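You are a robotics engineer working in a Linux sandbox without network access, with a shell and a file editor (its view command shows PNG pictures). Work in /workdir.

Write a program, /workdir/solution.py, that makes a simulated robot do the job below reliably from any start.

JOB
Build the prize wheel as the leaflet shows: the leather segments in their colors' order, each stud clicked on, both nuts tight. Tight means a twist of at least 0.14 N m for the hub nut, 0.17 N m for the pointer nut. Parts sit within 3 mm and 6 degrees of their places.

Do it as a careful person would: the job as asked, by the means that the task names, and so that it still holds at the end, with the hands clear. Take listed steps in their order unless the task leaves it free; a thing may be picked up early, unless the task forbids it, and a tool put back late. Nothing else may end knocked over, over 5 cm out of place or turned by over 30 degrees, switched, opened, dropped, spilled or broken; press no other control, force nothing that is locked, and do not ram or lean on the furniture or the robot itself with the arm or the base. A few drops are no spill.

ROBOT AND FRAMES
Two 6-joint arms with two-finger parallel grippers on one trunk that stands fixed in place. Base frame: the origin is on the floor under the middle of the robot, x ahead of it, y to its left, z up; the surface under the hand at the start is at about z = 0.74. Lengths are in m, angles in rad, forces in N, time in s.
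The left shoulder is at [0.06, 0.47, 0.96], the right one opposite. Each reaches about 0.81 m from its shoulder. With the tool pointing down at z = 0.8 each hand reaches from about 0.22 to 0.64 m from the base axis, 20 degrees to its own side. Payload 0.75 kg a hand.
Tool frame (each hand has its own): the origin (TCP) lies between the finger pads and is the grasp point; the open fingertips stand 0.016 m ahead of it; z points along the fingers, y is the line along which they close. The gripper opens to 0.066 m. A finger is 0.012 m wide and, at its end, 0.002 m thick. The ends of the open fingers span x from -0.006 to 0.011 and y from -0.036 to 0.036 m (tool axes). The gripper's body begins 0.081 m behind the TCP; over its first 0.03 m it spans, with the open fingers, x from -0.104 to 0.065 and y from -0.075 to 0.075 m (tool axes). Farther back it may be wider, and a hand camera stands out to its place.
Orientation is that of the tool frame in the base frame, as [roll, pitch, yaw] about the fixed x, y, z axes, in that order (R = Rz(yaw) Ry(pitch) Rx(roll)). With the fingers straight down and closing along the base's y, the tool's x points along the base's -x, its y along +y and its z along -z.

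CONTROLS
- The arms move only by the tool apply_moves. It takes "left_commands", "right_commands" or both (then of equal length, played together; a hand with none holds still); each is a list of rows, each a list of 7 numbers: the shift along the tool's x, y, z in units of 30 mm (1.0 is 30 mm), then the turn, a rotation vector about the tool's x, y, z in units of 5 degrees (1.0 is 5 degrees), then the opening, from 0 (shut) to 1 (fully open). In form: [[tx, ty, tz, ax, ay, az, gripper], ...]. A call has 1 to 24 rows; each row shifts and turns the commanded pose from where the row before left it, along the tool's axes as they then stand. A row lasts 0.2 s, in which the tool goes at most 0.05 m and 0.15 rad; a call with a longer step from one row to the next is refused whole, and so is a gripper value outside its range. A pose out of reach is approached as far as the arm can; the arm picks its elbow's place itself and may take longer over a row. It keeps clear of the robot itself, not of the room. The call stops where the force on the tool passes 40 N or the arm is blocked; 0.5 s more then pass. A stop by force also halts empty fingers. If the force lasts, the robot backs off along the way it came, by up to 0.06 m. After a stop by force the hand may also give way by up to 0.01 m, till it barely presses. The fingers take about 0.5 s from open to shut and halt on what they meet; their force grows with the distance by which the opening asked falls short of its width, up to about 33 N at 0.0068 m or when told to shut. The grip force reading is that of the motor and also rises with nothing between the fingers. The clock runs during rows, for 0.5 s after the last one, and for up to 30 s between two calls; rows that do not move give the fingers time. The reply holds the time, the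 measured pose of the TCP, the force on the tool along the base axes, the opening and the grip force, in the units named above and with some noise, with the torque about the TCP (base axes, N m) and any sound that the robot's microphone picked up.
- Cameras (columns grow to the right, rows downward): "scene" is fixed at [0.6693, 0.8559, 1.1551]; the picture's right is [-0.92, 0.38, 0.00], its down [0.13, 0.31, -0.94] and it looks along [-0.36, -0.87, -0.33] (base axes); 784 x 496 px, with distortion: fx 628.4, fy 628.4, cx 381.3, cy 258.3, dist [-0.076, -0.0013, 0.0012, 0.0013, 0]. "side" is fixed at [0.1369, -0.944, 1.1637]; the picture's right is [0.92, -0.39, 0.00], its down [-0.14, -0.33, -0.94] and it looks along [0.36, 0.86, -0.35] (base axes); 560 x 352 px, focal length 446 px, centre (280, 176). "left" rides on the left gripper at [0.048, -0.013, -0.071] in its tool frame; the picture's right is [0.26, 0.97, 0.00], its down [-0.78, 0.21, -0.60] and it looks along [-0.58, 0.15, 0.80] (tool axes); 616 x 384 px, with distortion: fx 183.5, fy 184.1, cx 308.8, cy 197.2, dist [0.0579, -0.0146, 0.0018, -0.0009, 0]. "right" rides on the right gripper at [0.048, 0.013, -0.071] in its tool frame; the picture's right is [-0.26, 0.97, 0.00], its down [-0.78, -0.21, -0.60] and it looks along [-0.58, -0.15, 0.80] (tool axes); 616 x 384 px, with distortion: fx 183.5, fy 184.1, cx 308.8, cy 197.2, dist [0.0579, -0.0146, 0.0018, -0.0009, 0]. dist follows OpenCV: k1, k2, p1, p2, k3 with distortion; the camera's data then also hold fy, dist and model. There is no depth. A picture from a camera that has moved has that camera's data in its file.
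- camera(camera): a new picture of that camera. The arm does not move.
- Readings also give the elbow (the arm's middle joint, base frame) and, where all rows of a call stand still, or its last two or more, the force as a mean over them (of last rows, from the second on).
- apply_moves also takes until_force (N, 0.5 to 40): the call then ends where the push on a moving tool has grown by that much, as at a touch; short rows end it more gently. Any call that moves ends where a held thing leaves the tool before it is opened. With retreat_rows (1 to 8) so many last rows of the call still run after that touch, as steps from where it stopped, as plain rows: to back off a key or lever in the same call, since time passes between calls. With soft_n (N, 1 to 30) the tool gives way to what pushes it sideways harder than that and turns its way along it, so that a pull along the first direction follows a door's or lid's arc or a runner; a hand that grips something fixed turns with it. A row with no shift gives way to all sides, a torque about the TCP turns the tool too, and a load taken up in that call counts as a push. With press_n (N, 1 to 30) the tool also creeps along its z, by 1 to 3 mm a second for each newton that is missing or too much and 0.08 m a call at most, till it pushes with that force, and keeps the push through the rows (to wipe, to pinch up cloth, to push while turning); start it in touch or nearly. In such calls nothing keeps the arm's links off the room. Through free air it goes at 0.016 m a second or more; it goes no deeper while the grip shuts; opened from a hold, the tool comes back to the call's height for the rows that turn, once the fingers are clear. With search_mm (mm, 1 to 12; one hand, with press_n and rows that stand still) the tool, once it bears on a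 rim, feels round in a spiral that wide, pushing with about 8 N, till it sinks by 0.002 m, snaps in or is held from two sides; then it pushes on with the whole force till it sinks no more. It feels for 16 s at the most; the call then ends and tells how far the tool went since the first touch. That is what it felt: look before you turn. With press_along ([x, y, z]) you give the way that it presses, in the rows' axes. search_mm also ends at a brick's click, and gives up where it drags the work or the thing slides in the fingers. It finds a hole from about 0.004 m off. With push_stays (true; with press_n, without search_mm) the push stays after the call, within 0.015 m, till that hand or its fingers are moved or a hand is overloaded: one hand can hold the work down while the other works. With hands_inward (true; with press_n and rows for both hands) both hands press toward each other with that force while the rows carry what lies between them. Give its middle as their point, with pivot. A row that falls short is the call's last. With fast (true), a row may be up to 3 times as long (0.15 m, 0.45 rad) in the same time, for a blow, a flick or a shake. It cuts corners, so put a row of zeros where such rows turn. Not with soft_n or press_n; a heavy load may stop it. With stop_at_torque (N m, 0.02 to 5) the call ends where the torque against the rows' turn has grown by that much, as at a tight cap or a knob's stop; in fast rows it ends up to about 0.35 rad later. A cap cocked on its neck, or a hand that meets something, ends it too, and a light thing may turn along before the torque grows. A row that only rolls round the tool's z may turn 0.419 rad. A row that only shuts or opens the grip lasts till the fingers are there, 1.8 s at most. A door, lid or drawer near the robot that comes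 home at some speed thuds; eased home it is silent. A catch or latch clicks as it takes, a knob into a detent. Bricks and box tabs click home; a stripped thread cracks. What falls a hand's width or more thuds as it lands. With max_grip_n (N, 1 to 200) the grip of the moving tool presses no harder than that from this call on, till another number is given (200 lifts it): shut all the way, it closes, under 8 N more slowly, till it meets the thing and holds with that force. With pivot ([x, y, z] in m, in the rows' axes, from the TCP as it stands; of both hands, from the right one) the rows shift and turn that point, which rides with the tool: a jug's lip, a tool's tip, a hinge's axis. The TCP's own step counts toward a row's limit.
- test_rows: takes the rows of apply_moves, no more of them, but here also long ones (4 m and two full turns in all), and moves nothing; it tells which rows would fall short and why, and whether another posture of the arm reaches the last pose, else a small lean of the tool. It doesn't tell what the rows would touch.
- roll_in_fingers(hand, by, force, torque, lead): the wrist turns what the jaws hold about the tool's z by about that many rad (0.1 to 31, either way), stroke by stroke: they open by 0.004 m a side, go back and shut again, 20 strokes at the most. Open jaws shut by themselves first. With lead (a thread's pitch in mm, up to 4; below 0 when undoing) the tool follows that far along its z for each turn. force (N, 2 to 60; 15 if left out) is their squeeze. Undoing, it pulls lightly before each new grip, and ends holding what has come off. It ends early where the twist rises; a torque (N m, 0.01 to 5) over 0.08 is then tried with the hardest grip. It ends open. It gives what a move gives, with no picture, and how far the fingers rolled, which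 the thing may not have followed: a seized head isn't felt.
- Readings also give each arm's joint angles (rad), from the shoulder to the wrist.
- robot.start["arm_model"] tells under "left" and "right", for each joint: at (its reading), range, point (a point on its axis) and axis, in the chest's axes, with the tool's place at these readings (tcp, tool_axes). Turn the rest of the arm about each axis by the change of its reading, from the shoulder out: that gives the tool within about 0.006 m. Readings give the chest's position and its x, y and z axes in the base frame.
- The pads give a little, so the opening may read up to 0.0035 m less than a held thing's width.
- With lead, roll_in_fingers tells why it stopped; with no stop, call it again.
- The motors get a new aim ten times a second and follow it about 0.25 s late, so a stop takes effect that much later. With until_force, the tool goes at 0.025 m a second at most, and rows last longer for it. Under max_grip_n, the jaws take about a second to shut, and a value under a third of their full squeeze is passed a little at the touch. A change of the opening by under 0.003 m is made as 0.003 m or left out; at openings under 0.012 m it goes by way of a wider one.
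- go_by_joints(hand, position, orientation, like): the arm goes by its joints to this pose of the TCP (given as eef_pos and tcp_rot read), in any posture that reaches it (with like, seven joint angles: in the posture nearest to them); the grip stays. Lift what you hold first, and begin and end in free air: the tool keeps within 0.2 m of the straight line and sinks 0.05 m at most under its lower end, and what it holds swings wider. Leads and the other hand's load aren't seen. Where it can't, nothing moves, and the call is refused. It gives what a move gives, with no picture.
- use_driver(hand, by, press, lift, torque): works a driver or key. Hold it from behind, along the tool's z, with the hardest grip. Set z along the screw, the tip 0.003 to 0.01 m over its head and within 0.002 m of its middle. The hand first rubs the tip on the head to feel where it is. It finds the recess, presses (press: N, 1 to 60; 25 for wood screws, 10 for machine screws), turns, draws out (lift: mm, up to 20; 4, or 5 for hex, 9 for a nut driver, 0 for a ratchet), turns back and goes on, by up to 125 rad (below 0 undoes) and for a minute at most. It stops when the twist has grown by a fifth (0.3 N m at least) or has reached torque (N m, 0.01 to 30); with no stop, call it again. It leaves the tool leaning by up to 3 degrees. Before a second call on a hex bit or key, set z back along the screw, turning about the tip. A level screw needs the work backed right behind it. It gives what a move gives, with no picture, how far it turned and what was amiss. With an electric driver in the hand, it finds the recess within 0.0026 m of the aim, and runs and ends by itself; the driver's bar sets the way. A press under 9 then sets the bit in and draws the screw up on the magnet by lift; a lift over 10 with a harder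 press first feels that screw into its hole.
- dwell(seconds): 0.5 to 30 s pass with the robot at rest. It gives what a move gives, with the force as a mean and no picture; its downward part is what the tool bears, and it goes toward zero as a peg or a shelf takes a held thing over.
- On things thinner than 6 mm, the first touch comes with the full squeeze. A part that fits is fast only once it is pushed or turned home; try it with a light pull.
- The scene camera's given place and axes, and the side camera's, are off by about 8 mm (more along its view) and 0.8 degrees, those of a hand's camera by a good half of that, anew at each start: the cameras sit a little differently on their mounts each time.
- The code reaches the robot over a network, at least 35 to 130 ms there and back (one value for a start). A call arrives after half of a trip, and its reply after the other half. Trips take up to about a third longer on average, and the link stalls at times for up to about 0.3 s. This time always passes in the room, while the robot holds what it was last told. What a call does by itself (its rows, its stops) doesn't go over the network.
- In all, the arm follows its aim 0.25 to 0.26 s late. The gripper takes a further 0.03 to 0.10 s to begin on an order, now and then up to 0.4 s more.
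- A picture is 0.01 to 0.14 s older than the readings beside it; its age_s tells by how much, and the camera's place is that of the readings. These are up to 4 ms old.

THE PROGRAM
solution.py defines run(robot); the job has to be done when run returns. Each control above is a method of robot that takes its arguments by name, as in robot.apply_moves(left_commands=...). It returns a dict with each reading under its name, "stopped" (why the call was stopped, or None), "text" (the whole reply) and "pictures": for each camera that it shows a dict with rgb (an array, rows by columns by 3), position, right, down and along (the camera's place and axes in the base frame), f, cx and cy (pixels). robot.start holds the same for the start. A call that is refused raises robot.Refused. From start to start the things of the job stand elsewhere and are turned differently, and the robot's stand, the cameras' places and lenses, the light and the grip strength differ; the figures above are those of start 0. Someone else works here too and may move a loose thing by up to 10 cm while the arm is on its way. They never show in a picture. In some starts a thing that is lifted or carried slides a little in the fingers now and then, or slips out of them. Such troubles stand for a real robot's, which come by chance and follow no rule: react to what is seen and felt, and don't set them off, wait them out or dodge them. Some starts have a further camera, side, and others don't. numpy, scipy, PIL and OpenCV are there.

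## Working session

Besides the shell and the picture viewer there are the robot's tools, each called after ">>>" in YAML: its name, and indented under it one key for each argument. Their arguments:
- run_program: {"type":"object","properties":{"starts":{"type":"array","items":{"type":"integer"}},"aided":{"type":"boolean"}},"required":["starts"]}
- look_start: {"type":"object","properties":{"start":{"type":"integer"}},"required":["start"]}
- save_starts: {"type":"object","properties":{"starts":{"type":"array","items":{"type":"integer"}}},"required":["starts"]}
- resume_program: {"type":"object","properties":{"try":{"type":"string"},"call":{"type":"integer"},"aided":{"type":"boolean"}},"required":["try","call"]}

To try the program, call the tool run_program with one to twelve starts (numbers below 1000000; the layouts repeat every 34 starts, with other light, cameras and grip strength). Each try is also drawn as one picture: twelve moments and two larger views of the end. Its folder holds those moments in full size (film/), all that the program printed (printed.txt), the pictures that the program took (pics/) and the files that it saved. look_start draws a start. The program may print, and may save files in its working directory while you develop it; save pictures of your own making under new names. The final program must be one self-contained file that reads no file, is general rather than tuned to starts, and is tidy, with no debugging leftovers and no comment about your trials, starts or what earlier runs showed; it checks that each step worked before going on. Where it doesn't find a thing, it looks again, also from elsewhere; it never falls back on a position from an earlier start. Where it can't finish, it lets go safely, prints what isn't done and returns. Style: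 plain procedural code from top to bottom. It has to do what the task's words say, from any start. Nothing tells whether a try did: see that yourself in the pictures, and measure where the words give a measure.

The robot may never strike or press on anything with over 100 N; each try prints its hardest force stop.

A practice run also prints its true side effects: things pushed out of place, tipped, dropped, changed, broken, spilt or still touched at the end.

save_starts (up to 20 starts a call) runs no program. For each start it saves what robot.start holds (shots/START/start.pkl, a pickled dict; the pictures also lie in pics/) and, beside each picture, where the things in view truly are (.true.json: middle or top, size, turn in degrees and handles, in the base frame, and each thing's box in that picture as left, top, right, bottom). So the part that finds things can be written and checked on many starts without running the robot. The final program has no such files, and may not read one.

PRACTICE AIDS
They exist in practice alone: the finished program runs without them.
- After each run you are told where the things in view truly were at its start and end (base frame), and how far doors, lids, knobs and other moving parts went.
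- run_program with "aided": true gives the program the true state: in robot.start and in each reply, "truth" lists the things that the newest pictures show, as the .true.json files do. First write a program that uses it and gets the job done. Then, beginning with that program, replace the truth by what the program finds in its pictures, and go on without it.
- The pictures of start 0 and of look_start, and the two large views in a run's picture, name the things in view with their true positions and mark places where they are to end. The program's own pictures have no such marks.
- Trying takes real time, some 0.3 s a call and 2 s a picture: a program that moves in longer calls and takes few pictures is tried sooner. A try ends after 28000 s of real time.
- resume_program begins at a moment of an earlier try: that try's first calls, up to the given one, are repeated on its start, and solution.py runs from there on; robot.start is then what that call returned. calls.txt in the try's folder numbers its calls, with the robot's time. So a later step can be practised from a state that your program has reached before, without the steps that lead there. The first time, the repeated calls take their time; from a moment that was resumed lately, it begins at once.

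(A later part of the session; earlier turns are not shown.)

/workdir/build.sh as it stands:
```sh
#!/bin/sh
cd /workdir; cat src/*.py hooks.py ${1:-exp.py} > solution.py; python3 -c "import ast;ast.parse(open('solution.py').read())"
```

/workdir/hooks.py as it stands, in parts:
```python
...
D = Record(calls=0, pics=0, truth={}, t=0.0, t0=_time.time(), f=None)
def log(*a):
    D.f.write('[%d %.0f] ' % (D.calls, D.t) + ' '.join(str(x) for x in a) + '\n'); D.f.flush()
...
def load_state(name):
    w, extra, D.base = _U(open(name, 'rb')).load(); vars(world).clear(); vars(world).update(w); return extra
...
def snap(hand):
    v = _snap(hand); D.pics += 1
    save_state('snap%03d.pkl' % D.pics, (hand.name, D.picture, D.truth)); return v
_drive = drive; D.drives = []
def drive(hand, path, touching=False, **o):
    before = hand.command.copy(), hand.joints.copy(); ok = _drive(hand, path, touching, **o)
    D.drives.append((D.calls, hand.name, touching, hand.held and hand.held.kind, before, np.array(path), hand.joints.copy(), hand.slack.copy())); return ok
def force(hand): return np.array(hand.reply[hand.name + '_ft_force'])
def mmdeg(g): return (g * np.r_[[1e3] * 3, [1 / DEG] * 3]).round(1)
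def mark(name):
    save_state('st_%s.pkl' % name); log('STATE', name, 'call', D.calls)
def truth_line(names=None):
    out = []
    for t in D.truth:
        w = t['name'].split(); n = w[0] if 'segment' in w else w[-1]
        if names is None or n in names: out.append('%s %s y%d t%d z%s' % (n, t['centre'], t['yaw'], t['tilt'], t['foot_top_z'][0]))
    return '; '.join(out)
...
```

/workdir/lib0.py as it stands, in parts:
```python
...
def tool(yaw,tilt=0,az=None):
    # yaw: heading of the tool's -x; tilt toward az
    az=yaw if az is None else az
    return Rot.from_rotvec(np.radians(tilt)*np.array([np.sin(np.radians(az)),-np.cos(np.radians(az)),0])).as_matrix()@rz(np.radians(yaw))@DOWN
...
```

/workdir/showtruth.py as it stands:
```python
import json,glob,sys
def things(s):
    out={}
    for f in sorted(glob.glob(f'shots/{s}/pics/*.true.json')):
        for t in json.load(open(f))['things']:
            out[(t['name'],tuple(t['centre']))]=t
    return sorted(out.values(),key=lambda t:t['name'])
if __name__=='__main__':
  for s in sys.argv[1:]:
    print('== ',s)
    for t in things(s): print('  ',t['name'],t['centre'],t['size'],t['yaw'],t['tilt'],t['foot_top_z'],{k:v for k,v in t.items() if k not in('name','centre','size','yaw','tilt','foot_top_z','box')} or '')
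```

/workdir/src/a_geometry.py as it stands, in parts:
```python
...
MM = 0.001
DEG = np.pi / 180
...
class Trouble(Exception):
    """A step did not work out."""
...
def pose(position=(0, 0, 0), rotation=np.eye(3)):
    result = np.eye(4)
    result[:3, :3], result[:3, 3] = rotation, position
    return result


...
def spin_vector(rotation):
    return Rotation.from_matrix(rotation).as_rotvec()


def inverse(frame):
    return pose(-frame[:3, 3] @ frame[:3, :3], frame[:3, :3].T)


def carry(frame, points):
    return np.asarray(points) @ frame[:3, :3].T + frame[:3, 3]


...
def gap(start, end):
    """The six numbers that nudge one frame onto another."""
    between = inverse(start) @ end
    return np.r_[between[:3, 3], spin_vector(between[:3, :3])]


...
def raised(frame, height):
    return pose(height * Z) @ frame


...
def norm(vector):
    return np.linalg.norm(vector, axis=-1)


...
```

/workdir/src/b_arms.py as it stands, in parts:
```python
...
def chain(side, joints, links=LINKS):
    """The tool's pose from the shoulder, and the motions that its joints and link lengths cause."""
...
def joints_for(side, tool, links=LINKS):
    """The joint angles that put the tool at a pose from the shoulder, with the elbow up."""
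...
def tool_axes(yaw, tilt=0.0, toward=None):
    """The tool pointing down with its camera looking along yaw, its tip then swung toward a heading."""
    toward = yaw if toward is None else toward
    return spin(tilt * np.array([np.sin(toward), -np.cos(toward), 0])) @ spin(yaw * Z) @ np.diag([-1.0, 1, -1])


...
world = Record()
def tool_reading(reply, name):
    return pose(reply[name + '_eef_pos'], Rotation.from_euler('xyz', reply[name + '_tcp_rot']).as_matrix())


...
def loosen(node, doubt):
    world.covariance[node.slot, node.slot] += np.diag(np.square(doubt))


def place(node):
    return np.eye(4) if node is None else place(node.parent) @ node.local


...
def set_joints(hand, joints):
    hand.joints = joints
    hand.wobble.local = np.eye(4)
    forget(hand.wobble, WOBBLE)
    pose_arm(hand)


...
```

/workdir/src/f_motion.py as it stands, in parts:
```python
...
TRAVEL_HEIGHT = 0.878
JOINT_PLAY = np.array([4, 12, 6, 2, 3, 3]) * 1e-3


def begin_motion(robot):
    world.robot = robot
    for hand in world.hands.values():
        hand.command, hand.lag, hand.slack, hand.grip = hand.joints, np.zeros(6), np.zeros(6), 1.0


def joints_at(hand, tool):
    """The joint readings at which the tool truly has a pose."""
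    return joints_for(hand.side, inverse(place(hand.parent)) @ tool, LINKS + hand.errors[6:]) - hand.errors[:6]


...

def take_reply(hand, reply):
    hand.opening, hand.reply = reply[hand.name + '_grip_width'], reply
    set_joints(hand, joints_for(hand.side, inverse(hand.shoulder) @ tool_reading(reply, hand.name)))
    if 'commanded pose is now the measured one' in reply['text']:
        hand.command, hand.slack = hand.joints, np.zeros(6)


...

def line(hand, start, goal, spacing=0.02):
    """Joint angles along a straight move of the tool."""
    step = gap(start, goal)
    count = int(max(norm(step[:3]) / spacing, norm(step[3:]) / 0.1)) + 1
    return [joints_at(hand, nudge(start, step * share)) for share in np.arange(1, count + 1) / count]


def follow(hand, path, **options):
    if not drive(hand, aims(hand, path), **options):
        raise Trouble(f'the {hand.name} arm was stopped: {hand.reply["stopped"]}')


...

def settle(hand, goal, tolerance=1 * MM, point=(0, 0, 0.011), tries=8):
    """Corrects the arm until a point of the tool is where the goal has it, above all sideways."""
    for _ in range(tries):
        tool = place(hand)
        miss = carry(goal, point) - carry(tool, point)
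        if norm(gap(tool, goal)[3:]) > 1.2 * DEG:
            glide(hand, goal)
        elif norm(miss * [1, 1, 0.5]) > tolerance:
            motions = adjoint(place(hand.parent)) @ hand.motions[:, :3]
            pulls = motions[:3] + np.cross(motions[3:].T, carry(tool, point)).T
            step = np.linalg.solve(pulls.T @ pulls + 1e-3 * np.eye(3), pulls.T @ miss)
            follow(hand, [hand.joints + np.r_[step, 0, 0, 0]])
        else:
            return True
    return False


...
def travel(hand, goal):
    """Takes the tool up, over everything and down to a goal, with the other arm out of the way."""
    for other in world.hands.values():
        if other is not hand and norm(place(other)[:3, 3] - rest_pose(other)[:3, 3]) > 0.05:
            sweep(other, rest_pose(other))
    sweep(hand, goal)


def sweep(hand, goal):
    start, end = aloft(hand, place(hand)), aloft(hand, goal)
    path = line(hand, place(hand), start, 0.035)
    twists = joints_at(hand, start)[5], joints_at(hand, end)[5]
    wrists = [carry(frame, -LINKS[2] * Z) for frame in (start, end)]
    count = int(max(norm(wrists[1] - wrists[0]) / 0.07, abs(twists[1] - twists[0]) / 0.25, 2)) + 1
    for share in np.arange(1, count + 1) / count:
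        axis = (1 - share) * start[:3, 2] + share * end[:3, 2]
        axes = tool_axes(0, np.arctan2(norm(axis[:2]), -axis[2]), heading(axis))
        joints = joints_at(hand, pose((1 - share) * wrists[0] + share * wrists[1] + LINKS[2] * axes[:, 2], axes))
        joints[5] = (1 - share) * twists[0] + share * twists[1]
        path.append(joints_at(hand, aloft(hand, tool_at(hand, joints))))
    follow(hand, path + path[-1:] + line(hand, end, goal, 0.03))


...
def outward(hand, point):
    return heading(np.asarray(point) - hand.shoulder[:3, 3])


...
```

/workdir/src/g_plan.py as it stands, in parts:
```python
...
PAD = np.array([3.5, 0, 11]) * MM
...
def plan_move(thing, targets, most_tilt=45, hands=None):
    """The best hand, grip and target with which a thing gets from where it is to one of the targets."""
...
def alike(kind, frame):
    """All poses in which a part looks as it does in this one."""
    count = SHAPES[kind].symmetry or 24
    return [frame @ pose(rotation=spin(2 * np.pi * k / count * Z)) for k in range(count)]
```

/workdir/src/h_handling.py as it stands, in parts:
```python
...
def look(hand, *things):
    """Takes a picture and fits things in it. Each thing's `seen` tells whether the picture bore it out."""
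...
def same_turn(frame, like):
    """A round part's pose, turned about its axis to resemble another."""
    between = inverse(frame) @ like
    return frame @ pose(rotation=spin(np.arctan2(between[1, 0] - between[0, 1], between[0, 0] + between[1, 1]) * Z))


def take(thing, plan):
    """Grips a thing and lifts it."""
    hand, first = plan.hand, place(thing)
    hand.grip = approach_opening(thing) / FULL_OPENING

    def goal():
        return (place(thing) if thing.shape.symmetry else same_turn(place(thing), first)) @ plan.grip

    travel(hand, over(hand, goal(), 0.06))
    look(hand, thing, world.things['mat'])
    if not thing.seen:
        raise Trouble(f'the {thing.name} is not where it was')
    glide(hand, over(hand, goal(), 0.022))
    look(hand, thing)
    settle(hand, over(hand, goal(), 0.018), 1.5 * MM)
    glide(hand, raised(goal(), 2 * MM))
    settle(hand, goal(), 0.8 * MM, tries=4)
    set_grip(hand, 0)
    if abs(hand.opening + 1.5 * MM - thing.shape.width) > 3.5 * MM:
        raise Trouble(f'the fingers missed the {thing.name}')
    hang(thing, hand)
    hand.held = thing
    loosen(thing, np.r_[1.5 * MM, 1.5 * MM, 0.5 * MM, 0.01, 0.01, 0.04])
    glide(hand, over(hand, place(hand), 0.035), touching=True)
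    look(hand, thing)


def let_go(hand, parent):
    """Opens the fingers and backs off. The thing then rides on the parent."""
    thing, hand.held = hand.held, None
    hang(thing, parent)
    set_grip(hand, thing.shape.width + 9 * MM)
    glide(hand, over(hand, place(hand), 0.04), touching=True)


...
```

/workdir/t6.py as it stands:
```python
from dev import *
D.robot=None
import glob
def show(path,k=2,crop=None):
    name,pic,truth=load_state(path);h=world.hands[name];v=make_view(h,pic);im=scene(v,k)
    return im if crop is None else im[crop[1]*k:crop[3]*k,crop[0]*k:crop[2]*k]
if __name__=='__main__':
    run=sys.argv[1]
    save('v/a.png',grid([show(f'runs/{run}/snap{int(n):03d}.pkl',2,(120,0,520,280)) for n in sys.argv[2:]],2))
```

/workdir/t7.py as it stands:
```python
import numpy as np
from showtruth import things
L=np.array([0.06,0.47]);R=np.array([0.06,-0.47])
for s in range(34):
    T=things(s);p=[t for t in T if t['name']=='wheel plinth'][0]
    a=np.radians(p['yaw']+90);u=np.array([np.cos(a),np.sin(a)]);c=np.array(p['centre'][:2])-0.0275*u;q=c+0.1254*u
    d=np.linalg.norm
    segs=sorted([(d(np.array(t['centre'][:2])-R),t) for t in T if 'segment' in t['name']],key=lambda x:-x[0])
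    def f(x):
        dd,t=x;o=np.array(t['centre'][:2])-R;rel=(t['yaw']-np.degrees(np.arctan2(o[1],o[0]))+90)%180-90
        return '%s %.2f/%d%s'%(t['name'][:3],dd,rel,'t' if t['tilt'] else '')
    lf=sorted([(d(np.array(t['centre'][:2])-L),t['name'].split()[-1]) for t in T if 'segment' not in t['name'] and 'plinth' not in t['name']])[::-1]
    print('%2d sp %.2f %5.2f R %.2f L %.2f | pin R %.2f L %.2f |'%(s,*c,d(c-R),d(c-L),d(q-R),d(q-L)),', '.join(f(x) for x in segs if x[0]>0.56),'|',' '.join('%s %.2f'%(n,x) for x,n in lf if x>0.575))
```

```bash
cd /workdir; cut -c1-260 runs/016_start0/log.txt | head -60; python3 t7.py; ls runs/016_start0 | head -50
```

```text
[1 0] coast True False -64.91326686463037 disc [0.449, -0.059, 0.805] y147 t0 z0.788
[3 130] coast True False -64.06700256038475 disc [0.449, -0.059, 0.805] y147 t0 z0.788
[5 132] coast True True -63.61631794044291 disc [0.449, -0.059, 0.805] y147 t0 z0.788
[6 134] PLAN stud 1 left 45 5.579141711946312
[18 152] held 0.0139 True 0.7640353696150641 [-0.9 -1.6  0.1  1.3 -0.7 -1. ]
[18 152] STATE stud 1_held call 18
[21 159] above True 0.9501495089965079 True 0.5961626745655023 [ 3.2 -1.4 43.5 -0.6 -1.8  0.5]
[23 160] above True 0.9421475294111112 True 0.598039986299642 [ 2.3  2.5 23.6 -0.2  0.1  1.1]
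[24 161] down [ 1.6 -1.8 25.5 -0.8 -0.5 -0.1]
[25 162] down [ 0.9 -0.2 12.6 -0.3 -0.1  0.1]
[26 163] touch [ 0.6 -0.7  6.9 -0.1 -0.5 -0.2] [-0.7  3.3  7.5]
[27 164] shove [ 0.6 -1.   6.9 -0.2 -0.6 -0.1] [ 2.3 -3.4  6.5]
[28 168] wiggle [-1.2 -1.5  7.1 -0.1 -0.3 -0.2] [ 2.8 -3.4  6.5]
[29 169] shove [-1.3 -1.6  7.  -0.1 -0.4 -0.2] [ 2.9 -5.6  6. ]
[30 173] wiggle [-2.7 -1.5  6.9 -0.1 -0.2 -0.3] [ 0.1 -0.3  6.6]
[31 174] shove [-2.7 -1.4  6.8 -0.1 -0.1 -0.6] [-5.4  8.   8.5]
[32 178] wiggle [-1.9 -0.3  6.7 -0.1 -0.1 -0.4] [-5.6  7.8  7.7]
[33 179] shove [-2.  -0.3  6.7 -0.1  0.1 -0.5] [-9.3 15.   9. ]
[34 183] wiggle [-0.2  0.6  6.8 -0.1 -0.2 -0.4] [-8.5 11.9  8.4]
[35 184] shove [-0.1  0.6  6.8 -0.1 -0.1 -0.3] [-9.2 15.5  8.8]
[36 188] wiggle [-4.  -1.6 -0.   0.1  0.1 -0.7] [-4.4  6.5  3.2]
[37 189] lower [-3.9 -1.8 -0.5  0.1  0.2 -1.1] [-9.1 12.1  5.9]
[38 189] home None 0.9421475294111112 False 0.2367667855653531 [-3.5 -1.8 -0.7  0.1  0.1 -1. ] disc [0.448, -0.056, 0.805] y143 t2 z0.785
[38 189] STATE stud 1_in call 38
[39 190] push -0.8302021657347058 [-9.1 13.1 11.1]
[40 191] push -1.3302509685728658 [-8.4 13.1 11.8]
[41 192] push -1.7300311249883737 [-9.2 14.4 16.8]
[42 193] push -2.231355545776026 [-11.1  19.1  18.4]
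[43 194] push -2.5233677886489225 [-11.8  18.7  18.9]
[44 194] None False -2.7168051172840046 disc [0.449, -0.059, 0.805] y148 t2 z0.785; blue [0.478, -0.113, 0.801] y-62 t2 z0.794; stud [0.481, -0.118, 0.817] y-8 t3 z0.809; stud [0.35, 0.279, 0.759] y-90 t0 z0.752; stud [0.318, 0.329, 0.759] y81 t0 z0.752; stud 
[45 196]    REPLY apply_moves {} ["left hand out of reach, approached as far as the arm can: row 1 (row 1: the arm can't take that pose from this posture; short by 0.0 m and 0.052 rad)"]
[47 197] left True 0.7776541401880298 disc [0.449, -0.059, 0.805] y149 t0 z0.788; stud [0.481, -0.116, 0.819] y-9 t0 z0.811; stud [0.35, 0.279, 0.759] y-90 t0 z0.752; stud [0.318, 0.329, 0.759] y81 t0 z0.752; stud [0.355, 0.215, 0.759] y77 t0 z0.752
[47 197] STATE stud 1 call 47
[47 197] PLAN cover left 25 1.5413197473268534
[60 211] held 0.0513 True 0.6946513045883226 [-0.5  0.5 -0.3 -0.7 -0.5  0.2]
[60 211] STATE cover_held call 60
[62 214] above True 0.6801987937084275 True 0.8171083264475512 [-20.7   7.3  48.7  -0.4   1.   -3.1]
[64 215] above True 0.6982575929444413 True 0.8062630459024952 [ 0.6  3.8 31.5 -0.  -0.2  0.6]
[65 216] down [ 0.6  0.  25.4  0.2 -0.1  0.1]
[66 216] down [-1.4 -3.2 18.  -0.3  0.3 -0.4]
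[67 218] touch [ 1.7 -4.1  4.8 -0.3 -0.2 -0.1] [ 1.7 -3.5  2.9]
[68 219] lower [ 2.9 -5.3  4.3 -1.  -0.8 -0.1] [  7.3 -10.6   8.6]
[69 220] lower [ 3.  -5.6  4.4 -1.9 -1.5 -0.2] [  8.  -10.8  10.9]
[70 221] lower [ 3.  -5.9  4.1 -3.  -2.2 -0.1] [  9.1 -14.1  12.6]
[71 222] lower [ 2.  -3.3  0.2 -3.3 -2.6  0.1] [  8.7 -13.2  12.7]
[72 222] home False 0.31631287990473805 None 0.8062630459024952 [ 2.1 -3.  -0.  -3.3 -2.6  0.1] plinth [0.476, -0.059, 0.8] y-90 t0 z0.752; cover [0.452, -0.063, 0.834] y-87 t25 z0.811
[72 222] STATE cover_in call 72
[73 224]    REPLY apply_moves {} ["left hand out of reach, approached as far as the arm can: row 1 (row 1: the arm can't take that pose from this posture; short by 0.0 m and 0.07 rad)"]
[75 226] left False 0.29085758237283743 plinth [0.476, -0.059, 0.8] y-90 t0 z0.752; cover [0.455, -0.066, 0.828] y-95 t48 z0.795
[75 226] STATE cover call 75
[75 226] END 18 pics 243 s real
 0 sp 0.45 -0.06 R 0.57 L 0.66 | pin R 0.66 L 0.74 | yel 0.62/-56t, red 0.56/-23 | arrow 0.66
 1 sp 0.40 -0.06 R 0.53 L 0.63 | pin R 0.62 L 0.71 |  | stud 0.59
 2 sp 0.45  0.04 R 0.64 L 0.58 | pin R 0.72 L 0.67 | yel 0.67/85, red 0.61/-27 | arrow 0.58
 3 sp 0.45  0.04 R 0.64 L 0.58 | pin R 0.73 L 0.67 | yel 0.62/-8t, red 0.61/-32 | arrow 0.60
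 4 sp 0.45 -0.06 R 0.57 L 0.66 | pin R 0.66 L 0.74 | red 0.58/-10 | arrow 0.59
 5 sp 0.45  0.04 R 0.64 L 0.58 | pin R 0.73 L 0.67 | red 0.61/-32, cre 0.57/47 | 
 6 sp 0.40 -0.01 R 0.57 L 0.59 | pin R 0.65 L 0.67 |  | 
 7 sp 0.40 -0.06 R 0.53 L 0.63 | pin R 0.62 L 0.71 |  | arrow 0.59
 8 sp 0.45 -0.06 R 0.57 L 0.66 | pin R 0.66 L 0.74 | red 0.56/-23 | arrow 0.64 disc 0.60 cover 0.58 stud 0.58
 9 sp 0.40 -0.16 R 0.46 L 0.72 | pin R 0.56 L 0.78 |  | arrow 0.66
10 sp 0.45 -0.06 R 0.57 L 0.66 | pin R 0.66 L 0.74 | red 0.56/-23 | arrow 0.64
11 sp 0.52 -0.07 R 0.62 L 0.71 | pin R 0.53 L 0.64 | yel 0.60/70t, red 0.56/-23 | arrow 0.63
12 sp 0.45  0.04 R 0.64 L 0.58 | pin R 0.73 L 0.67 | red 0.61/-32 | 
13 sp 0.45 -0.11 R 0.53 L 0.70 | pin R 0.63 L 0.78 |  | arrow 0.63 stud 0.62 cover 0.60 disc 0.58
14 sp 0.45 -0.11 R 0.53 L 0.70 | pin R 0.63 L 0.78 | yel 0.61/0t | arrow 0.67 disc 0.60 cover 0.60
15 sp 0.45 -0.06 R 0.57 L 0.66 | pin R 0.66 L 0.74 | red 0.58/-10, yel 0.57/-71 | arrow 0.65 post 0.61
16 sp 0.40 -0.06 R 0.53 L 0.63 | pin R 0.62 L 0.71 |  | arrow 0.60 stud 0.59
17 sp 0.45  0.04 R 0.64 L 0.58 | pin R 0.73 L 0.67 | red 0.61/-16 | arrow 0.60
18 sp 0.36 -0.17 R 0.42 L 0.71 | pin R 0.51 L 0.78 |  | arrow 0.74 disc 0.61 cover 0.60
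19 sp 0.45 -0.06 R 0.57 L 0.66 | pin R 0.66 L 0.74 | red 0.58/36 | arrow 0.64 cover 0.58
20 sp 0.45 -0.21 R 0.47 L 0.78 | pin R 0.58 L 0.85 | yel 0.58/-43 | arrow 0.73 cover 0.67 post 0.62
21 sp 0.45  0.04 R 0.64 L 0.58 | pin R 0.73 L 0.67 | red 0.62/88, bla 0.61/14 | arrow 0.58
22 sp 0.45  0.04 R 0.64 L 0.58 | pin R 0.73 L 0.67 | yel 0.61/-83, red 0.61/-32 | arrow 0.60
23 sp 0.40 -0.01 R 0.57 L 0.59 | pin R 0.65 L 0.67 |  | arrow 0.58
24 sp 0.50 -0.11 R 0.57 L 0.73 | pin R 0.67 L 0.81 | yel 0.66/70t, red 0.59/-17 | arrow 0.69 cover 0.63 disc 0.59 post 0.58
25 sp 0.45  0.04 R 0.64 L 0.58 | pin R 0.73 L 0.67 | yel 0.66/40, red 0.59/-10 | post 0.64 arrow 0.58
26 sp 0.45 -0.16 R 0.50 L 0.74 | pin R 0.60 L 0.81 | yel 0.59/42t | arrow 0.70 cover 0.63 post 0.60
27 sp 0.45 -0.06 R 0.57 L 0.66 | pin R 0.66 L 0.74 | yel 0.57/-72, red 0.56/-23 | arrow 0.64
28 sp 0.40 -0.01 R 0.57 L 0.59 | pin R 0.65 L 0.67 | bla 0.59/-43 | arrow 0.58
29 sp 0.50 -0.17 R 0.53 L 0.78 | pin R 0.64 L 0.85 | red 0.58/-89 | arrow 0.74 cover 0.67 post 0.65 disc 0.62
30 sp 0.45 -0.06 R 0.57 L 0.66 | pin R 0.66 L 0.74 | yel 0.56/81, red 0.56/-23 | arrow 0.64 disc 0.59
31 sp 0.47 -0.01 R 0.62 L 0.63 | pin R 0.71 L 0.72 | red 0.58/-28 | stud 0.61 arrow 0.61
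32 sp 0.45  0.04 R 0.64 L 0.58 | pin R 0.73 L 0.67 | red 0.61/-32 | arrow 0.58
33 sp 0.45 -0.06 R 0.57 L 0.66 | pin R 0.66 L 0.74 | red 0.60/-21, yel 0.56/-88 | arrow 0.62
calls.txt
drives.pkl
film
film.png
log.txt
pics
printed.txt
snap001.pkl
snap002.pkl
snap003.pkl
snap004.pkl
snap005.pkl
snap006.pkl
snap007.pkl
snap008.pkl
snap009.pkl
snap010.pkl
snap011.pkl
snap012.pkl
snap013.pkl
snap014.pkl
snap015.pkl
snap016.pkl
snap017.pkl
snap018.pkl
solution.py
st_cover.pkl
st_cover_held.pkl
st_cover_in.pkl
st_end.pkl
st_stud 1.pkl
st_stud 1_held.pkl
st_stud 1_in.pkl
```

```bash
cd /workdir; cp -r src src_v1; python3 - <<'E'
import re
s=open('src/f_motion.py').read()
s=s.replace("""JOINT_PLAY = np.array([4, 12, 6, 2, 3, 3]) * 1e-3
""","""JOINT_STIFFNESS = np.array([43, 265, 227, 10.4, 37, 10.4])
""")
s=s.replace("""        hand.command, hand.lag, hand.slack, hand.grip = hand.joints, np.zeros(6), np.zeros(6), 1.0
""","""        hand.command, hand.slack, hand.grip = hand.joints, np.zeros(6), 1.0
""")
a=s.index("def take_reply");b=s.index("def line(")
s=s[:a]+'''def levers(hand, joints, point):
    """How fast each joint moves a point of the tool."""
    frame, motions = chain(hand.side, joints)
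    return motions[:3, :6] + np.cross(motions[3:, :6].T, carry(frame, point)).T


def droop(hand, joints):
    """How far the joints sag under the arm's weight, and how far their friction lets them trail."""
    speeds = levers(hand, joints, -0.1 * Z)
    sag = -speeds[2] * [0, 0.04, 0.033, 0, 0, 0]
    return sag, np.array([0.0022 / norm(speeds[:, 0]), -0.026 * speeds[2, 1], 0.008, 0.003, 0.003, 0.0045])


def anchor(hand, share=1.0):
    """Infers from the readings of a free arm where its motors aim."""
    sag, play = droop(hand, hand.joints)
    hand.command = hand.command + share * (hand.joints - sag + play * hand.slack - hand.command)


def take_reply(hand, reply):
    hand.opening, hand.reply = reply[hand.name + '_grip_width'], reply
    set_joints(hand, joints_for(hand.side, inverse(hand.shoulder) @ tool_reading(reply, hand.name)))
    if 'commanded pose is now the measured one' in reply['text']:
        hand.command, hand.slack = hand.joints, np.zeros(6)


def drive(hand, path, **options):
    """Sends the motors' aim through a list of joint angles. Tells whether it got to the end."""
    rows = []
    for joints in path:
        start, frame = hand.command, chain(hand.side, hand.command)[0]
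        whole = gap(frame, chain(hand.side, joints)[0])
        count = int(max(norm(whole[:3]) / 0.04, norm(whole[3:]) / 0.13, abs(joints - start).max() / 0.16)) + 1
        for share in np.arange(1, count + 1) / count:
            before, frame = frame, chain(hand.side, start + share * (joints - start))[0]
            rows.append([*(gap(before, frame) / np.repeat([0.03, 5 * DEG], 3)).tolist(), float(hand.grip)])
        hand.command, hand.slack = joints, np.clip(hand.slack + (joints - start) / droop(hand, joints)[1], -1, 1)
    for first in range(0, len(rows), 24):
        take_reply(hand, world.robot.apply_moves(**{hand.name + '_commands': rows[first:first + 24]}, **options))
        if hand.reply['stopped']:
            return False
    return True


def aims(hand, path, push=0.0):
    """The aims that make the joints follow a path in spite of sag and friction, and bear down with a force."""
    result, before, slack = [], hand.joints, hand.slack
    for joints in path:
        sag, play = droop(hand, joints)
        slack = np.where(abs(joints - before) > 5e-4, np.sign(joints - before), slack)
        result.append(joints - sag + play * slack - push * levers(hand, joints, PAD)[2] / JOINT_STIFFNESS)
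        before = joints
    return result


'''+s[b:]
a=s.index("def follow(");b=s.index("def settle(")
s=s[:a]+'''def follow(hand, path, push=0.0, learn=0.5, **options):
    """Moves along a path. `learn` is how far its end may be trusted to be in free air."""
    if not drive(hand, aims(hand, path, push), **options):
        raise Trouble(f'the {hand.name} arm was stopped: {hand.reply["stopped"]}')
    anchor(hand, 0.0 if push else learn)


def glide(hand, goal, spacing=0.02, **options):
    follow(hand, line(hand, place(hand), goal, spacing), **options)


'''+s[b:]
s=s.replace("follow(hand, path + path[-1:] + line(hand, end, goal, 0.03))","follow(hand, path + path[-1:] + line(hand, end, goal, 0.03), learn=1.0)")
open('src/f_motion.py','w').write(s)
s=open('src/h_handling.py').read()
s=s.replace("touching=True)\n    look(hand, thing)","learn=0.5)\n    look(hand, thing)").replace("0.04), touching=True)","0.04))")
open('src/h_handling.py','w').write(s)
s=open('hooks.py').read()
s=s.replace("""def drive(hand, path, touching=False, **o):
    before = hand.command.copy(), hand.joints.copy(); ok = _drive(hand, path, touching, **o)
    D.drives.append((D.calls, hand.name, touching, hand.held and hand.held.kind, before, np.array(path), hand.joints.copy(), hand.slack.copy())); return ok""",
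"""def drive(hand, path, **o):
    before = hand.command.copy(), hand.joints.copy(); ok = _drive(hand, path, **o)
    D.drives.append((D.calls, hand.name, np.r_[force(hand), hand.reply[hand.name + '_wrist_torque']], hand.held and hand.held.kind, before, np.array(path), hand.joints.copy(), hand.slack.copy())); return ok""")
open('hooks.py','w').write(s)
E
cat > exp.py <<'E'
def experiment(robot):
    load_state('/workdir/runs/016_start0/st_stud 1.pkl')
    for h in world.hands.values(): take_reply(h, robot.start); anchor(h)
    T = world.things; plinth, disc, blue, stud = T['plinth'], T['disc'], T['blue'], T['stud 1']; hand = world.hands['right']
    hand.grip = 0.0
    def top(h): 
        p = carry(place(stud), 0.016 * Z); ax = tool_axes(outward(hand, p) + 90 * DEG)
        return pose(p + h * Z - ax @ [0.004, 0, 0.016], ax)
    travel(hand, top(0.05)); loosen(disc, [0, 0, 0, 0, 0, 0.05]); look(hand, blue, stud, disc); log(blue.seen, stud.seen, disc.seen)
    glide(hand, top(0.02)); look(hand, blue, stud, disc); log(blue.seen, stud.seen, disc.seen, mmdeg(gap(top(0), place(hand))))
    glide(hand, top(0.005)); log(mmdeg(gap(top(0), place(hand)))); settle(hand, top(0.005)); log(mmdeg(gap(top(0), place(hand))))
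    q = joints_at(hand, top(0))
    for f in (3, 8, 14, 20, 25, 30, 34):
        ok = drive(hand, aims(hand, [q, q], f)); log('push', f, mmdeg(gap(top(0), place(hand))), force(hand), hand.reply['right_wrist_torque'])
        if not ok: break
    snap(hand); log(truth_line(['stud', 'disc', 'blue']))
    drive(hand, aims(hand, [q, q], 0)); log('relaxed', mmdeg(gap(top(0), place(hand))), force(hand))
    glide(hand, top(0.03)); log(mmdeg(gap(top(0.03), place(hand)))); look(hand, blue, stud, disc); log(truth_line(['stud', 'disc', 'blue']))
    # lateral stiffness: nothing to touch, so only sweep about
    mark('pushed')
    thing = T['cover']; seats = alike('cover', pose(60 * MM * Z))
    plan = plan_move(thing, [place(plinth) @ s for s in seats]); hand = plan.hand; log('PLAN', hand.name, plan.tilt)
    take(thing, plan); mark('cover_held')
    first = plan.target
    target = lambda: same_turn(place(plinth) @ seats[0], first)
    goal = lambda h: raised(target(), h) @ inverse(thing.local)
    off = lambda: np.r_[(place(thing) - target())[:3, 3] * 1e3, spin_vector((place(thing) @ inverse(target()))[:3, :3]) / DEG].round(1)
    travel(hand, goal(0.055)); look(hand, thing, plinth); log(thing.seen, plinth.seen, off())
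    glide(hand, goal(0.04)); look(hand, thing, plinth); log(thing.seen, plinth.seen, off())
    glide(hand, goal(0.03)); log(off()); settle(hand, goal(0.03)); log(off())
    for h in (0.024, 0.018, 0.012, 0.006, 0.0, -0.005):
        glide(hand, goal(h), 0.003, learn=0); log(h, off(), force(hand))
        if off()[2] > h * 1e3 + 3.5: break
    q = hand.joints
    for f in (3, 6):
        follow(hand, [q, q], f); log('push', f, off(), force(hand))
    look(hand, thing, plinth); log(thing.seen, plinth.seen, off(), truth_line(['cover', 'disc']))
    let_go(hand, plinth); look(hand, thing, plinth); log(thing.seen, plinth.seen, off(), truth_line(['cover', 'disc']))
E
./build.sh
```

```text
(no output)
```

>>> resume_program:
  try: "016_start0"
  call: 151
  aided: true

```text
start 0: the program ran to its end; ended at 256 s after 49 calls; force stops 0; side effects: none; picture: runs/020_start0/film.png
truly, at the start (base frame, m): wheel plinth middle [0.478, -0.06, 0.8], turned -90.0 degrees; nylon bush middle [0.402, 0.165, 0.76], turned -90.0 degrees; wheel disc middle [0.559, 0.294, 0.769], turned 171.0 degrees; red leather segment middle [0.574, -0.245, 0.759], turned 0.0 degrees; cream leather segment middle [0.336, -0.45, 0.759], turned 70.0 degrees; blue leather segment middle [0.481, -0.245, 0.759], turned 0.0 degrees; yellow leather segment middle [0.668, -0.36, 0.754], turned 134.0 degrees; black leather segment middle [0.512, -0.352, 0.759], turned 98.0 degrees; green leather segment middle [0.388, -0.245, 0.759], turned 0.0 degrees; hub cover middle [0.475, 0.087, 0.761], turned -57.0 degrees; pointer post middle [0.408, 0.098, 0.782], turned -90.0 degrees; pointer arrow middle [0.599, 0.089, 0.757], turned -118.0 degrees; dome stud middle [0.403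, 0.353, 0.759], turned -83.0 degrees; dome stud middle [0.35, 0.279, 0.759], turned -90.0 degrees; dome stud middle [0.318, 0.329, 0.759], turned 81.0 degrees; dome stud middle [0.355, 0.215, 0.759], turned 77.0 degrees
truly, at the end (base frame, m): wheel plinth middle [0.477, -0.06, 0.8], turned -90.0 degrees; nylon bush middle [0.449, -0.06, 0.78], turned -74.0 degrees; wheel disc middle [0.554, 0.313, 0.769], turned 174.0 degrees; red leather segment middle [0.574, -0.245, 0.759], turned 0.0 degrees; cream leather segment middle [0.336, -0.45, 0.759], turned 70.0 degrees; blue leather segment middle [0.479, -0.114, 0.779], turned -60.0 degrees; yellow leather segment middle [0.668, -0.36, 0.754], turned 134.0 degrees; black leather segment middle [0.512, -0.352, 0.759], turned 98.0 degrees; green leather segment middle [0.388, -0.245, 0.759], turned 0.0 degrees; hub cover middle [0.45, -0.06, 0.797], turned -87.0 degrees; pointer post middle [0.408, 0.098, 0.782], turned -90.0 degrees; pointer arrow middle [0.599, 0.089, 0.757], turned -118.0 degrees; dome stud middle [0.403, 0.353, 0.759], turned -83.0 degrees; dome stud middle [0.35, 0.279, 0.759], turned -90.0 degrees; dome stud middle [0.318, 0.329, 0.759], turned 81.0 degrees; dome stud middle [0.355, 0.215, 0.759], turned 77.0 degrees
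calls 49 pics 11 real 120
```

```bash
cd /workdir; cut -c1-260 runs/020_start0/log.txt | head -60; sed -n 40,80p runs/020_start0/calls.txt | cut -c1-150
```

```text
[4 206] False False False
[6 208] False False False [ -0.7   0.8 -21.2   0.3  -0.1  -0.2]
[7 210] [-0.9  0.  -5.2 -0.1  0.1 -0.2]
[7 210] [-0.9  0.  -5.2 -0.1  0.1 -0.2]
[8 211] push 3 [-1.2  2.7  5.  -0.4 -0.1  0.1] [2.1 0.8 2.8] [-0.15, 0.05, 0.15]
[9 212] push 8 [-0.4  3.8  3.5 -0.9  0.1 -0. ] [-7.8 -4.6 -1.6] [0.11, 0.0, -0.09]
[10 213] push 14 [-0.6  2.3  4.2 -0.3 -0.1 -0. ] [2.9 4.1 3.1] [-0.11, 0.04, -0.13]
[11 214] push 20 [ 0.3  9.9 23.2 -2.9  0.2 -0.1] [-0.6  0.1  3.1] [-0.05, -0.07, -0.11]
[12 215] push 25 [-0.7 11.1 23.6 -3.4 -0.1 -0.1] [ 4.2  4.7 -0.5] [0.01, -0.12, 0.03]
[13 216] push 30 [-0.  13.4 26.9 -3.7  0.  -0.1] [3.7 2.7 1.8] [-0.02, 0.09, 0.09]
[14 217] push 34 [ 1.6 15.1 30.7 -4.1  0.4 -0.1] [1.8 1.  2.8] [0.01, 0.12, 0.12]
[15 217] disc [0.554, 0.313, 0.769] y174 t0 z0.752; blue [0.48, -0.115, 0.779] y-60 t0 z0.772; stud [0.403, 0.353, 0.759] y-83 t0 z0.752; stud [0.35, 0.279, 0.759] y-90 t0 z0.752; stud [0.318, 0.329, 0.759] y81 t0 z0.752; stud [0.355, 0.215, 0.759] y77 t0 z0.7
[16 218] relaxed [-1.2  1.4 -0.  -0.3 -0.3  0.2] [ 2.2  1.3 -4.4]
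[17 219] [-0.7  1.1 -0.  -0.2 -0.1  0.1]
[18 219] disc [0.554, 0.313, 0.769] y174 t0 z0.752; blue [0.48, -0.115, 0.779] y-60 t0 z0.772; stud [0.403, 0.353, 0.759] y-83 t0 z0.752; stud [0.35, 0.279, 0.759] y-90 t0 z0.752; stud [0.318, 0.329, 0.759] y81 t0 z0.752; stud [0.355, 0.215, 0.759] y77 t0 z0.7
[18 219] STATE pushed call 18
[18 219] PLAN left 25
[30 238] STATE cover_held call 30
[32 241] True True [-0.8 -0.5 49.6  0.1 -0.2 -0.2]
[34 242] True True [ 1.9  0.  42.7 -0.3 -0.3  0.1]
[35 243] [ 0.6  1.4 31.2  0.2  0.   0.2]
[37 245] [-0.3  0.4 30.4  0.3  0.4 -0. ]
[38 246] 0.024 [-0.1 -0.2 26.2 -0.2  0.  -0. ] [ 13.9 -18.3  -2. ]
[39 247] 0.018 [ 0.4 -0.6 19.4 -0.1 -0.2 -0.2] [ 0.8 -2.1  2.3]
[40 248] 0.012 [-0.2 -0.5 11.4 -0.1 -0.   0. ] [ 2.9 -4.2  1.9]
[41 249] 0.006 [ 0.8 -1.3  7.9 -0.4 -0.2  0.1] [ 1.7 -2.7  2.4]
[42 250] 0.0 [ 0.5 -1.   1.7 -0.3 -0.2  0.2] [ 2.1 -2.5  2.8]
[43 252] -0.005 [ 0.2 -1.  -3.2 -0.2 -0.1  0.2] [ 0.5 -1.4  3.3]
[44 253] push 3 [-0.2 -0.1 -6.8  0.1  0.1  0.2] [-7.8 12.7  1.4]
[45 254] push 6 [-0.3  0.4 -6.8  0.3  0.1  0.2] [ 2.4 -1.7 -5.6]
[46 254] True True [-0.1  0.2 -6.8  0.2  0.1  0.2] disc [0.554, 0.313, 0.769] y174 t0 z0.752; cover [0.449, -0.059, 0.815] y-87 t2 z0.805
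[49 256] False True [-0.1  0.2 -6.8  0.2  0.1  0.2] disc [0.554, 0.313, 0.769] y174 t0 z0.752; cover [0.45, -0.06, 0.797] y-87 t0 z0.788
[49 256] END 11 pics 120 s real
40 55.9 s apply_moves
41 56.0 s camera
42 56.9 s apply_moves
43 57.7 s apply_moves
44 59.5 s apply_moves
45 60.3 s apply_moves
46 61.1 s apply_moves
47 61.9 s apply_moves
48 62.0 s camera
49 63.0 s apply_moves
50 64.2 s apply_moves
51 64.3 s camera
52 69.4 s apply_moves
53 69.5 s camera
54 70.6 s apply_moves
55 70.7 s camera
56 71.6 s apply_moves
57 72.4 s apply_moves
58 73.3 s apply_moves
59 74.1 s apply_moves
60 74.9 s apply_moves
61 75.7 s apply_moves
62 76.7 s apply_moves
63 77.7 s apply_moves
64 77.8 s camera
65 81.9 s apply_moves
66 82.0 s camera
67 82.8 s apply_moves
68 82.9 s camera
69 83.8 s apply_moves
70 84.6 s apply_moves
71 86.4 s apply_moves
72 87.2 s apply_moves
73 91.4 s apply_moves
74 92.2 s apply_moves
75 96.5 s apply_moves
76 97.2 s apply_moves
77 98.0 s apply_moves
78 98.8 s apply_moves
79 98.9 s camera
80 99.8 s apply_moves
```

```bash
cd /workdir; ls runs/013_start0 | tr '\n' ' '; cut -c1-200 runs/013_start0/log.txt | head -70
```

```text
calls.txt drives.pkl film film.png log.txt pics printed.txt snap001.pkl snap002.pkl snap003.pkl snap004.pkl snap005.pkl snap006.pkl snap007.pkl snap008.pkl snap009.pkl snap010.pkl snap011.pkl snap012.pkl snap013.pkl snap014.pkl snap015.pkl snap016.pkl snap017.pkl snap018.pkl snap019.pkl snap020.pkl snap021.pkl snap022.pkl snap023.pkl snap024.pkl snap025.pkl snap026.pkl solution.py st_blue.pkl st_blue_in.pkl st_bush.pkl st_bush_in.pkl st_disc.pkl st_disc_in.pkl st_end.pkl st_stud 1_in.pkl [0 0] PLAN bush left 25 3.06328405946509
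[11 52] held 0.0359 True 0.75603597787561 [ 0.7 -1.5  0.2  0.6  0.1 -0.6]
[13 55] above True 0.7558228414605802 True 0.875859343797748 [ 3.1  0.6 93.6  0.3 -0.1  0.3]
[15 56] above True 0.7818213216917703 True 0.8895805324312526 [ 0.9  1.  83.   0.4  0.3 -0.2]
[16 57] down [ 0.2  1.1 73.9  0.2  0.  -0.1]
[17 58] down [-0.8 -0.3 69.9 -0.4  0.1  0.1]
[18 60] touch [ 0.1  0.4 54.4  0.1 -0.3  0.2] [-3.2  5.2  1.9]
[19 60] lower [ 0.5 -0.4 35.9  0.2 -0.4  0.3] [ 2.5 -1.8  3.2]
[20 61] lower [ 0.4 -0.  15.1  0.2 -0.5  0.5] [ 2.6 -1.7  3.1]
[21 62] lower [ 0.6 -0.6  0.4  0.1 -0.6  0.5] [-0.6  2.8  8. ]
[22 62] home True 0.7821506925706796 True 0.8015018325515832 [ 0.6 -0.8  0.4  0.2 -0.5  0.5] plinth [0.478, -0.06, 0.8] y-90 t0 z0.752; bush [0.45, -0.06, 0.78] y-74 t1 z0.772
[22 62] STATE bush_in call 22
[25 64] left True 0.7545649736232657 plinth [0.477, -0.06, 0.8] y-90 t0 z0.752; bush [0.45, -0.06, 0.78] y-73 t0 z0.772
[25 64] STATE bush call 25
[25 64] PLAN disc left 25 1.4627330603083941
[38 78] held 0.0248 True 0.7086511106351103 [ 0.  -0.1 -0.2  0.  -0.2 -0.2]
[40 82] above True 0.7299904174594933 None 0.8546594920152495 [ 7.7  5.7 80.   1.6 -1.8  2.2]
[42 83] above True 0.7097959897883126 None 0.8546594920152495 [ 2.   4.1 60.4  0.5  0.2  0.7]
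[43 84] down [ 0.4  0.1 59.9 -0.3  0.1 -0.1]
[44 85] down [-1.3  2.  54.6  0.5  0.3 -0.1]
[45 86] touch [ 1.  -2.1 44.8 -0.2 -0.5 -0.1] [-6.4 12.   2.3]
[46 87] shove [ 1.2 -2.4 44.7 -0.5 -0.7 -0.1] [  8.4 -12.4   5.9]
[47 91] wiggle [ 0.2 -1.5 44.6 -0.7 -0.7 -0.1] [-8.8 14.2  1.3]
[48 92] shove [ 0.3 -1.6 44.5 -0.8 -0.7 -0.1] [ 2.7 -3.4  3.4]
[49 96] wiggle [-1.2  1.6 33.8 -0.  -0.2  0.1] [-0.8  4.  -4.2]
[50 97] lower [-0.8  0.5 22.9 -0.1 -0.2  0. ] [0.4 1.4 3.7]
[51 98] lower [-1.2  0.8  1.3 -0.  -0.1  0. ] [ 1.  -1.5  3.3]
[52 99] lower [-0.9  0.4  1.  -0.1 -0.2 -0.1] [-10.   14.8   7.4]
[53 99] home True 0.6871294476973542 None 0.8546594920152495 [-0.6  0.4  0.9 -0.1 -0.2 -0. ] plinth [0.477, -0.06, 0.8] y-90 t0 z0.752; disc [0.449, -0.06, 0.805] y150 t0 z0.788
[53 99] STATE disc_in call 53
[56 101] left True 0.8431733129276885 plinth [0.477, -0.06, 0.8] y-90 t0 z0.752; disc [0.449, -0.06, 0.805] y150 t0 z0.788
[56 101] STATE disc call 56
[56 101] PLAN blue right 0 1.314908197001395
[67 116] held 0.0547 True 0.8431505589481699 [-0.2 -0.3  0.8  0.1 -0.1  0. ]
[69 121] above True 0.9043969757866551 True 0.8355253146594701 [ 2.9 -3.8 52.7 -0.3 -0.2 -0. ]
[71 122] above True 0.9197757490504469 True 0.8190864770433239 [ 0.9 -1.4 39.8  0.1 -0.  -0.5]
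[72 123] down [-1.   0.4 31.2 -0.2  0.1 -0.1]
[73 123] down [ 0.3  1.5 26.7  0.2 -0.2  0.3]
[74 125] touch [-1.3  0.5 16.   0.   0.1  0.2] [0.9 2.  3.4]
[75 126] lower [-0.6  0.9 -0.1  0.2 -0.   0.2] [-1.7  0.2  5.4]
[76 126] home True 0.8986974774755946 True 0.6121617707897098 [-0.8  1.  -0.   0.3 -0.2  0.2] disc [0.449, -0.06, 0.805] y150 t0 z0.787; blue [0.48, -0.113, 0.803] y-60 t0 z0.796
[76 126] STATE blue_in call 76
[79 128] left False 0.5226005372757134 disc [0.449, -0.059, 0.805] y147 t0 z0.788; blue [0.477, -0.114, 0.803] y-62 t0 z0.796
[79 128] STATE blue call 79
[79 128] PLAN stud 1 left 45 5.549662596809085
[91 147] held 0.0139 True 0.8876951807467038 [ 0.2 -0.6  0.1  0.7 -0.6 -0.3]
[93 152] above True 0.9483467191456736 True 0.6623770821552011 [ 6.1  1.2 41.5  0.4 -1.4  0.6]
[95 154] above True 0.9074420034669497 False 0.5352413046385616 [ 0.3  0.2 25.4  0.3 -0.1 -0. ]
[96 155] down [-0.5  0.  18.3 -0.   0.2  0.1]
[97 156] down [-0.5 -0.5 12.6 -0.1 -0.2 -0.3]
[98 157] touch [ 0.5 -1.8  7.9 -0.5 -0.1  0.3] [-6.5  6.9  4.6]
[99 158] shove [ 0.5 -2.5  7.9 -0.7 -0.2  0.2] [ 3.4 -6.5  4.4]
[100 162] wiggle [-0.  -2.2  7.6 -0.8 -0.2  0.4] [-6.3  7.4  3.4]
[101 163] shove [-0.2 -2.5  7.6 -0.9 -0.2  0. ] [ 6.2 -9.3  3.2]
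[102 167] wiggle [-1.4 -0.3  7.5 -0.6 -0.1  0.1] [-7.3  8.5  3.5]
[103 168] shove [-1.4 -0.3  7.5 -0.6 -0.   0.1] [-12.9  14.2   6.4]
[104 172] wiggle [-0.4  0.3  7.7 -0.7 -0.1  0.1] [-2.4  1.3  3.6]
[105 173] shove [-0.4  0.3  7.7 -0.7 -0.1  0.1] [-5.5  6.5  3.3]
[106 177] wiggle [ 0.6  0.3  7.6 -0.6 -0.1  0.1] [-4.2  4.   3.8]
[107 178] shove [ 0.7  0.2  7.6 -0.7 -0.1  0.2] [-2.8  3.9  4.2]
[108 182] wiggle [ 0.4  0.4  7.6 -0.6 -0.1  0.2] [-7.7 10.5  4.1]
[109 183] shove [ 0.3  0.4  7.6 -0.6 -0.   0.2] [-6.6  9.4  4.7]
[110 187] wiggle [ 0.3 -0.2  7.8 -0.6 -0.1  0.2] [-5.4  5.7  3. ]
[111 188] shove [ 0.3 -0.4  7.7 -0.7 -0.1  0.2] [-3.1  3.1  4.1]
[112 192] wiggle [-0.7  0.2  7.3 -0.6 -0.1  0.2] [-2.2  2.4  4.4]
[113 193] shove [-0.9  0.2  7.2 -0.6 -0.1  0.2] [-7.   8.   4.4]
[114 197] wiggle [-0.3 -0.4  7.5 -0.5 -0.1  0.2] [-0.1 -1.6  4. ]
[114 197] STATE stud 1_in call 114
[114 197] Traceback (most recent call last):
  File "solution.py", line 1243, in run
```

```bash
cd /workdir; python3 t6.py 013_start0 14 15 16 18 22 23 25 26
```

```text
(no output)
```

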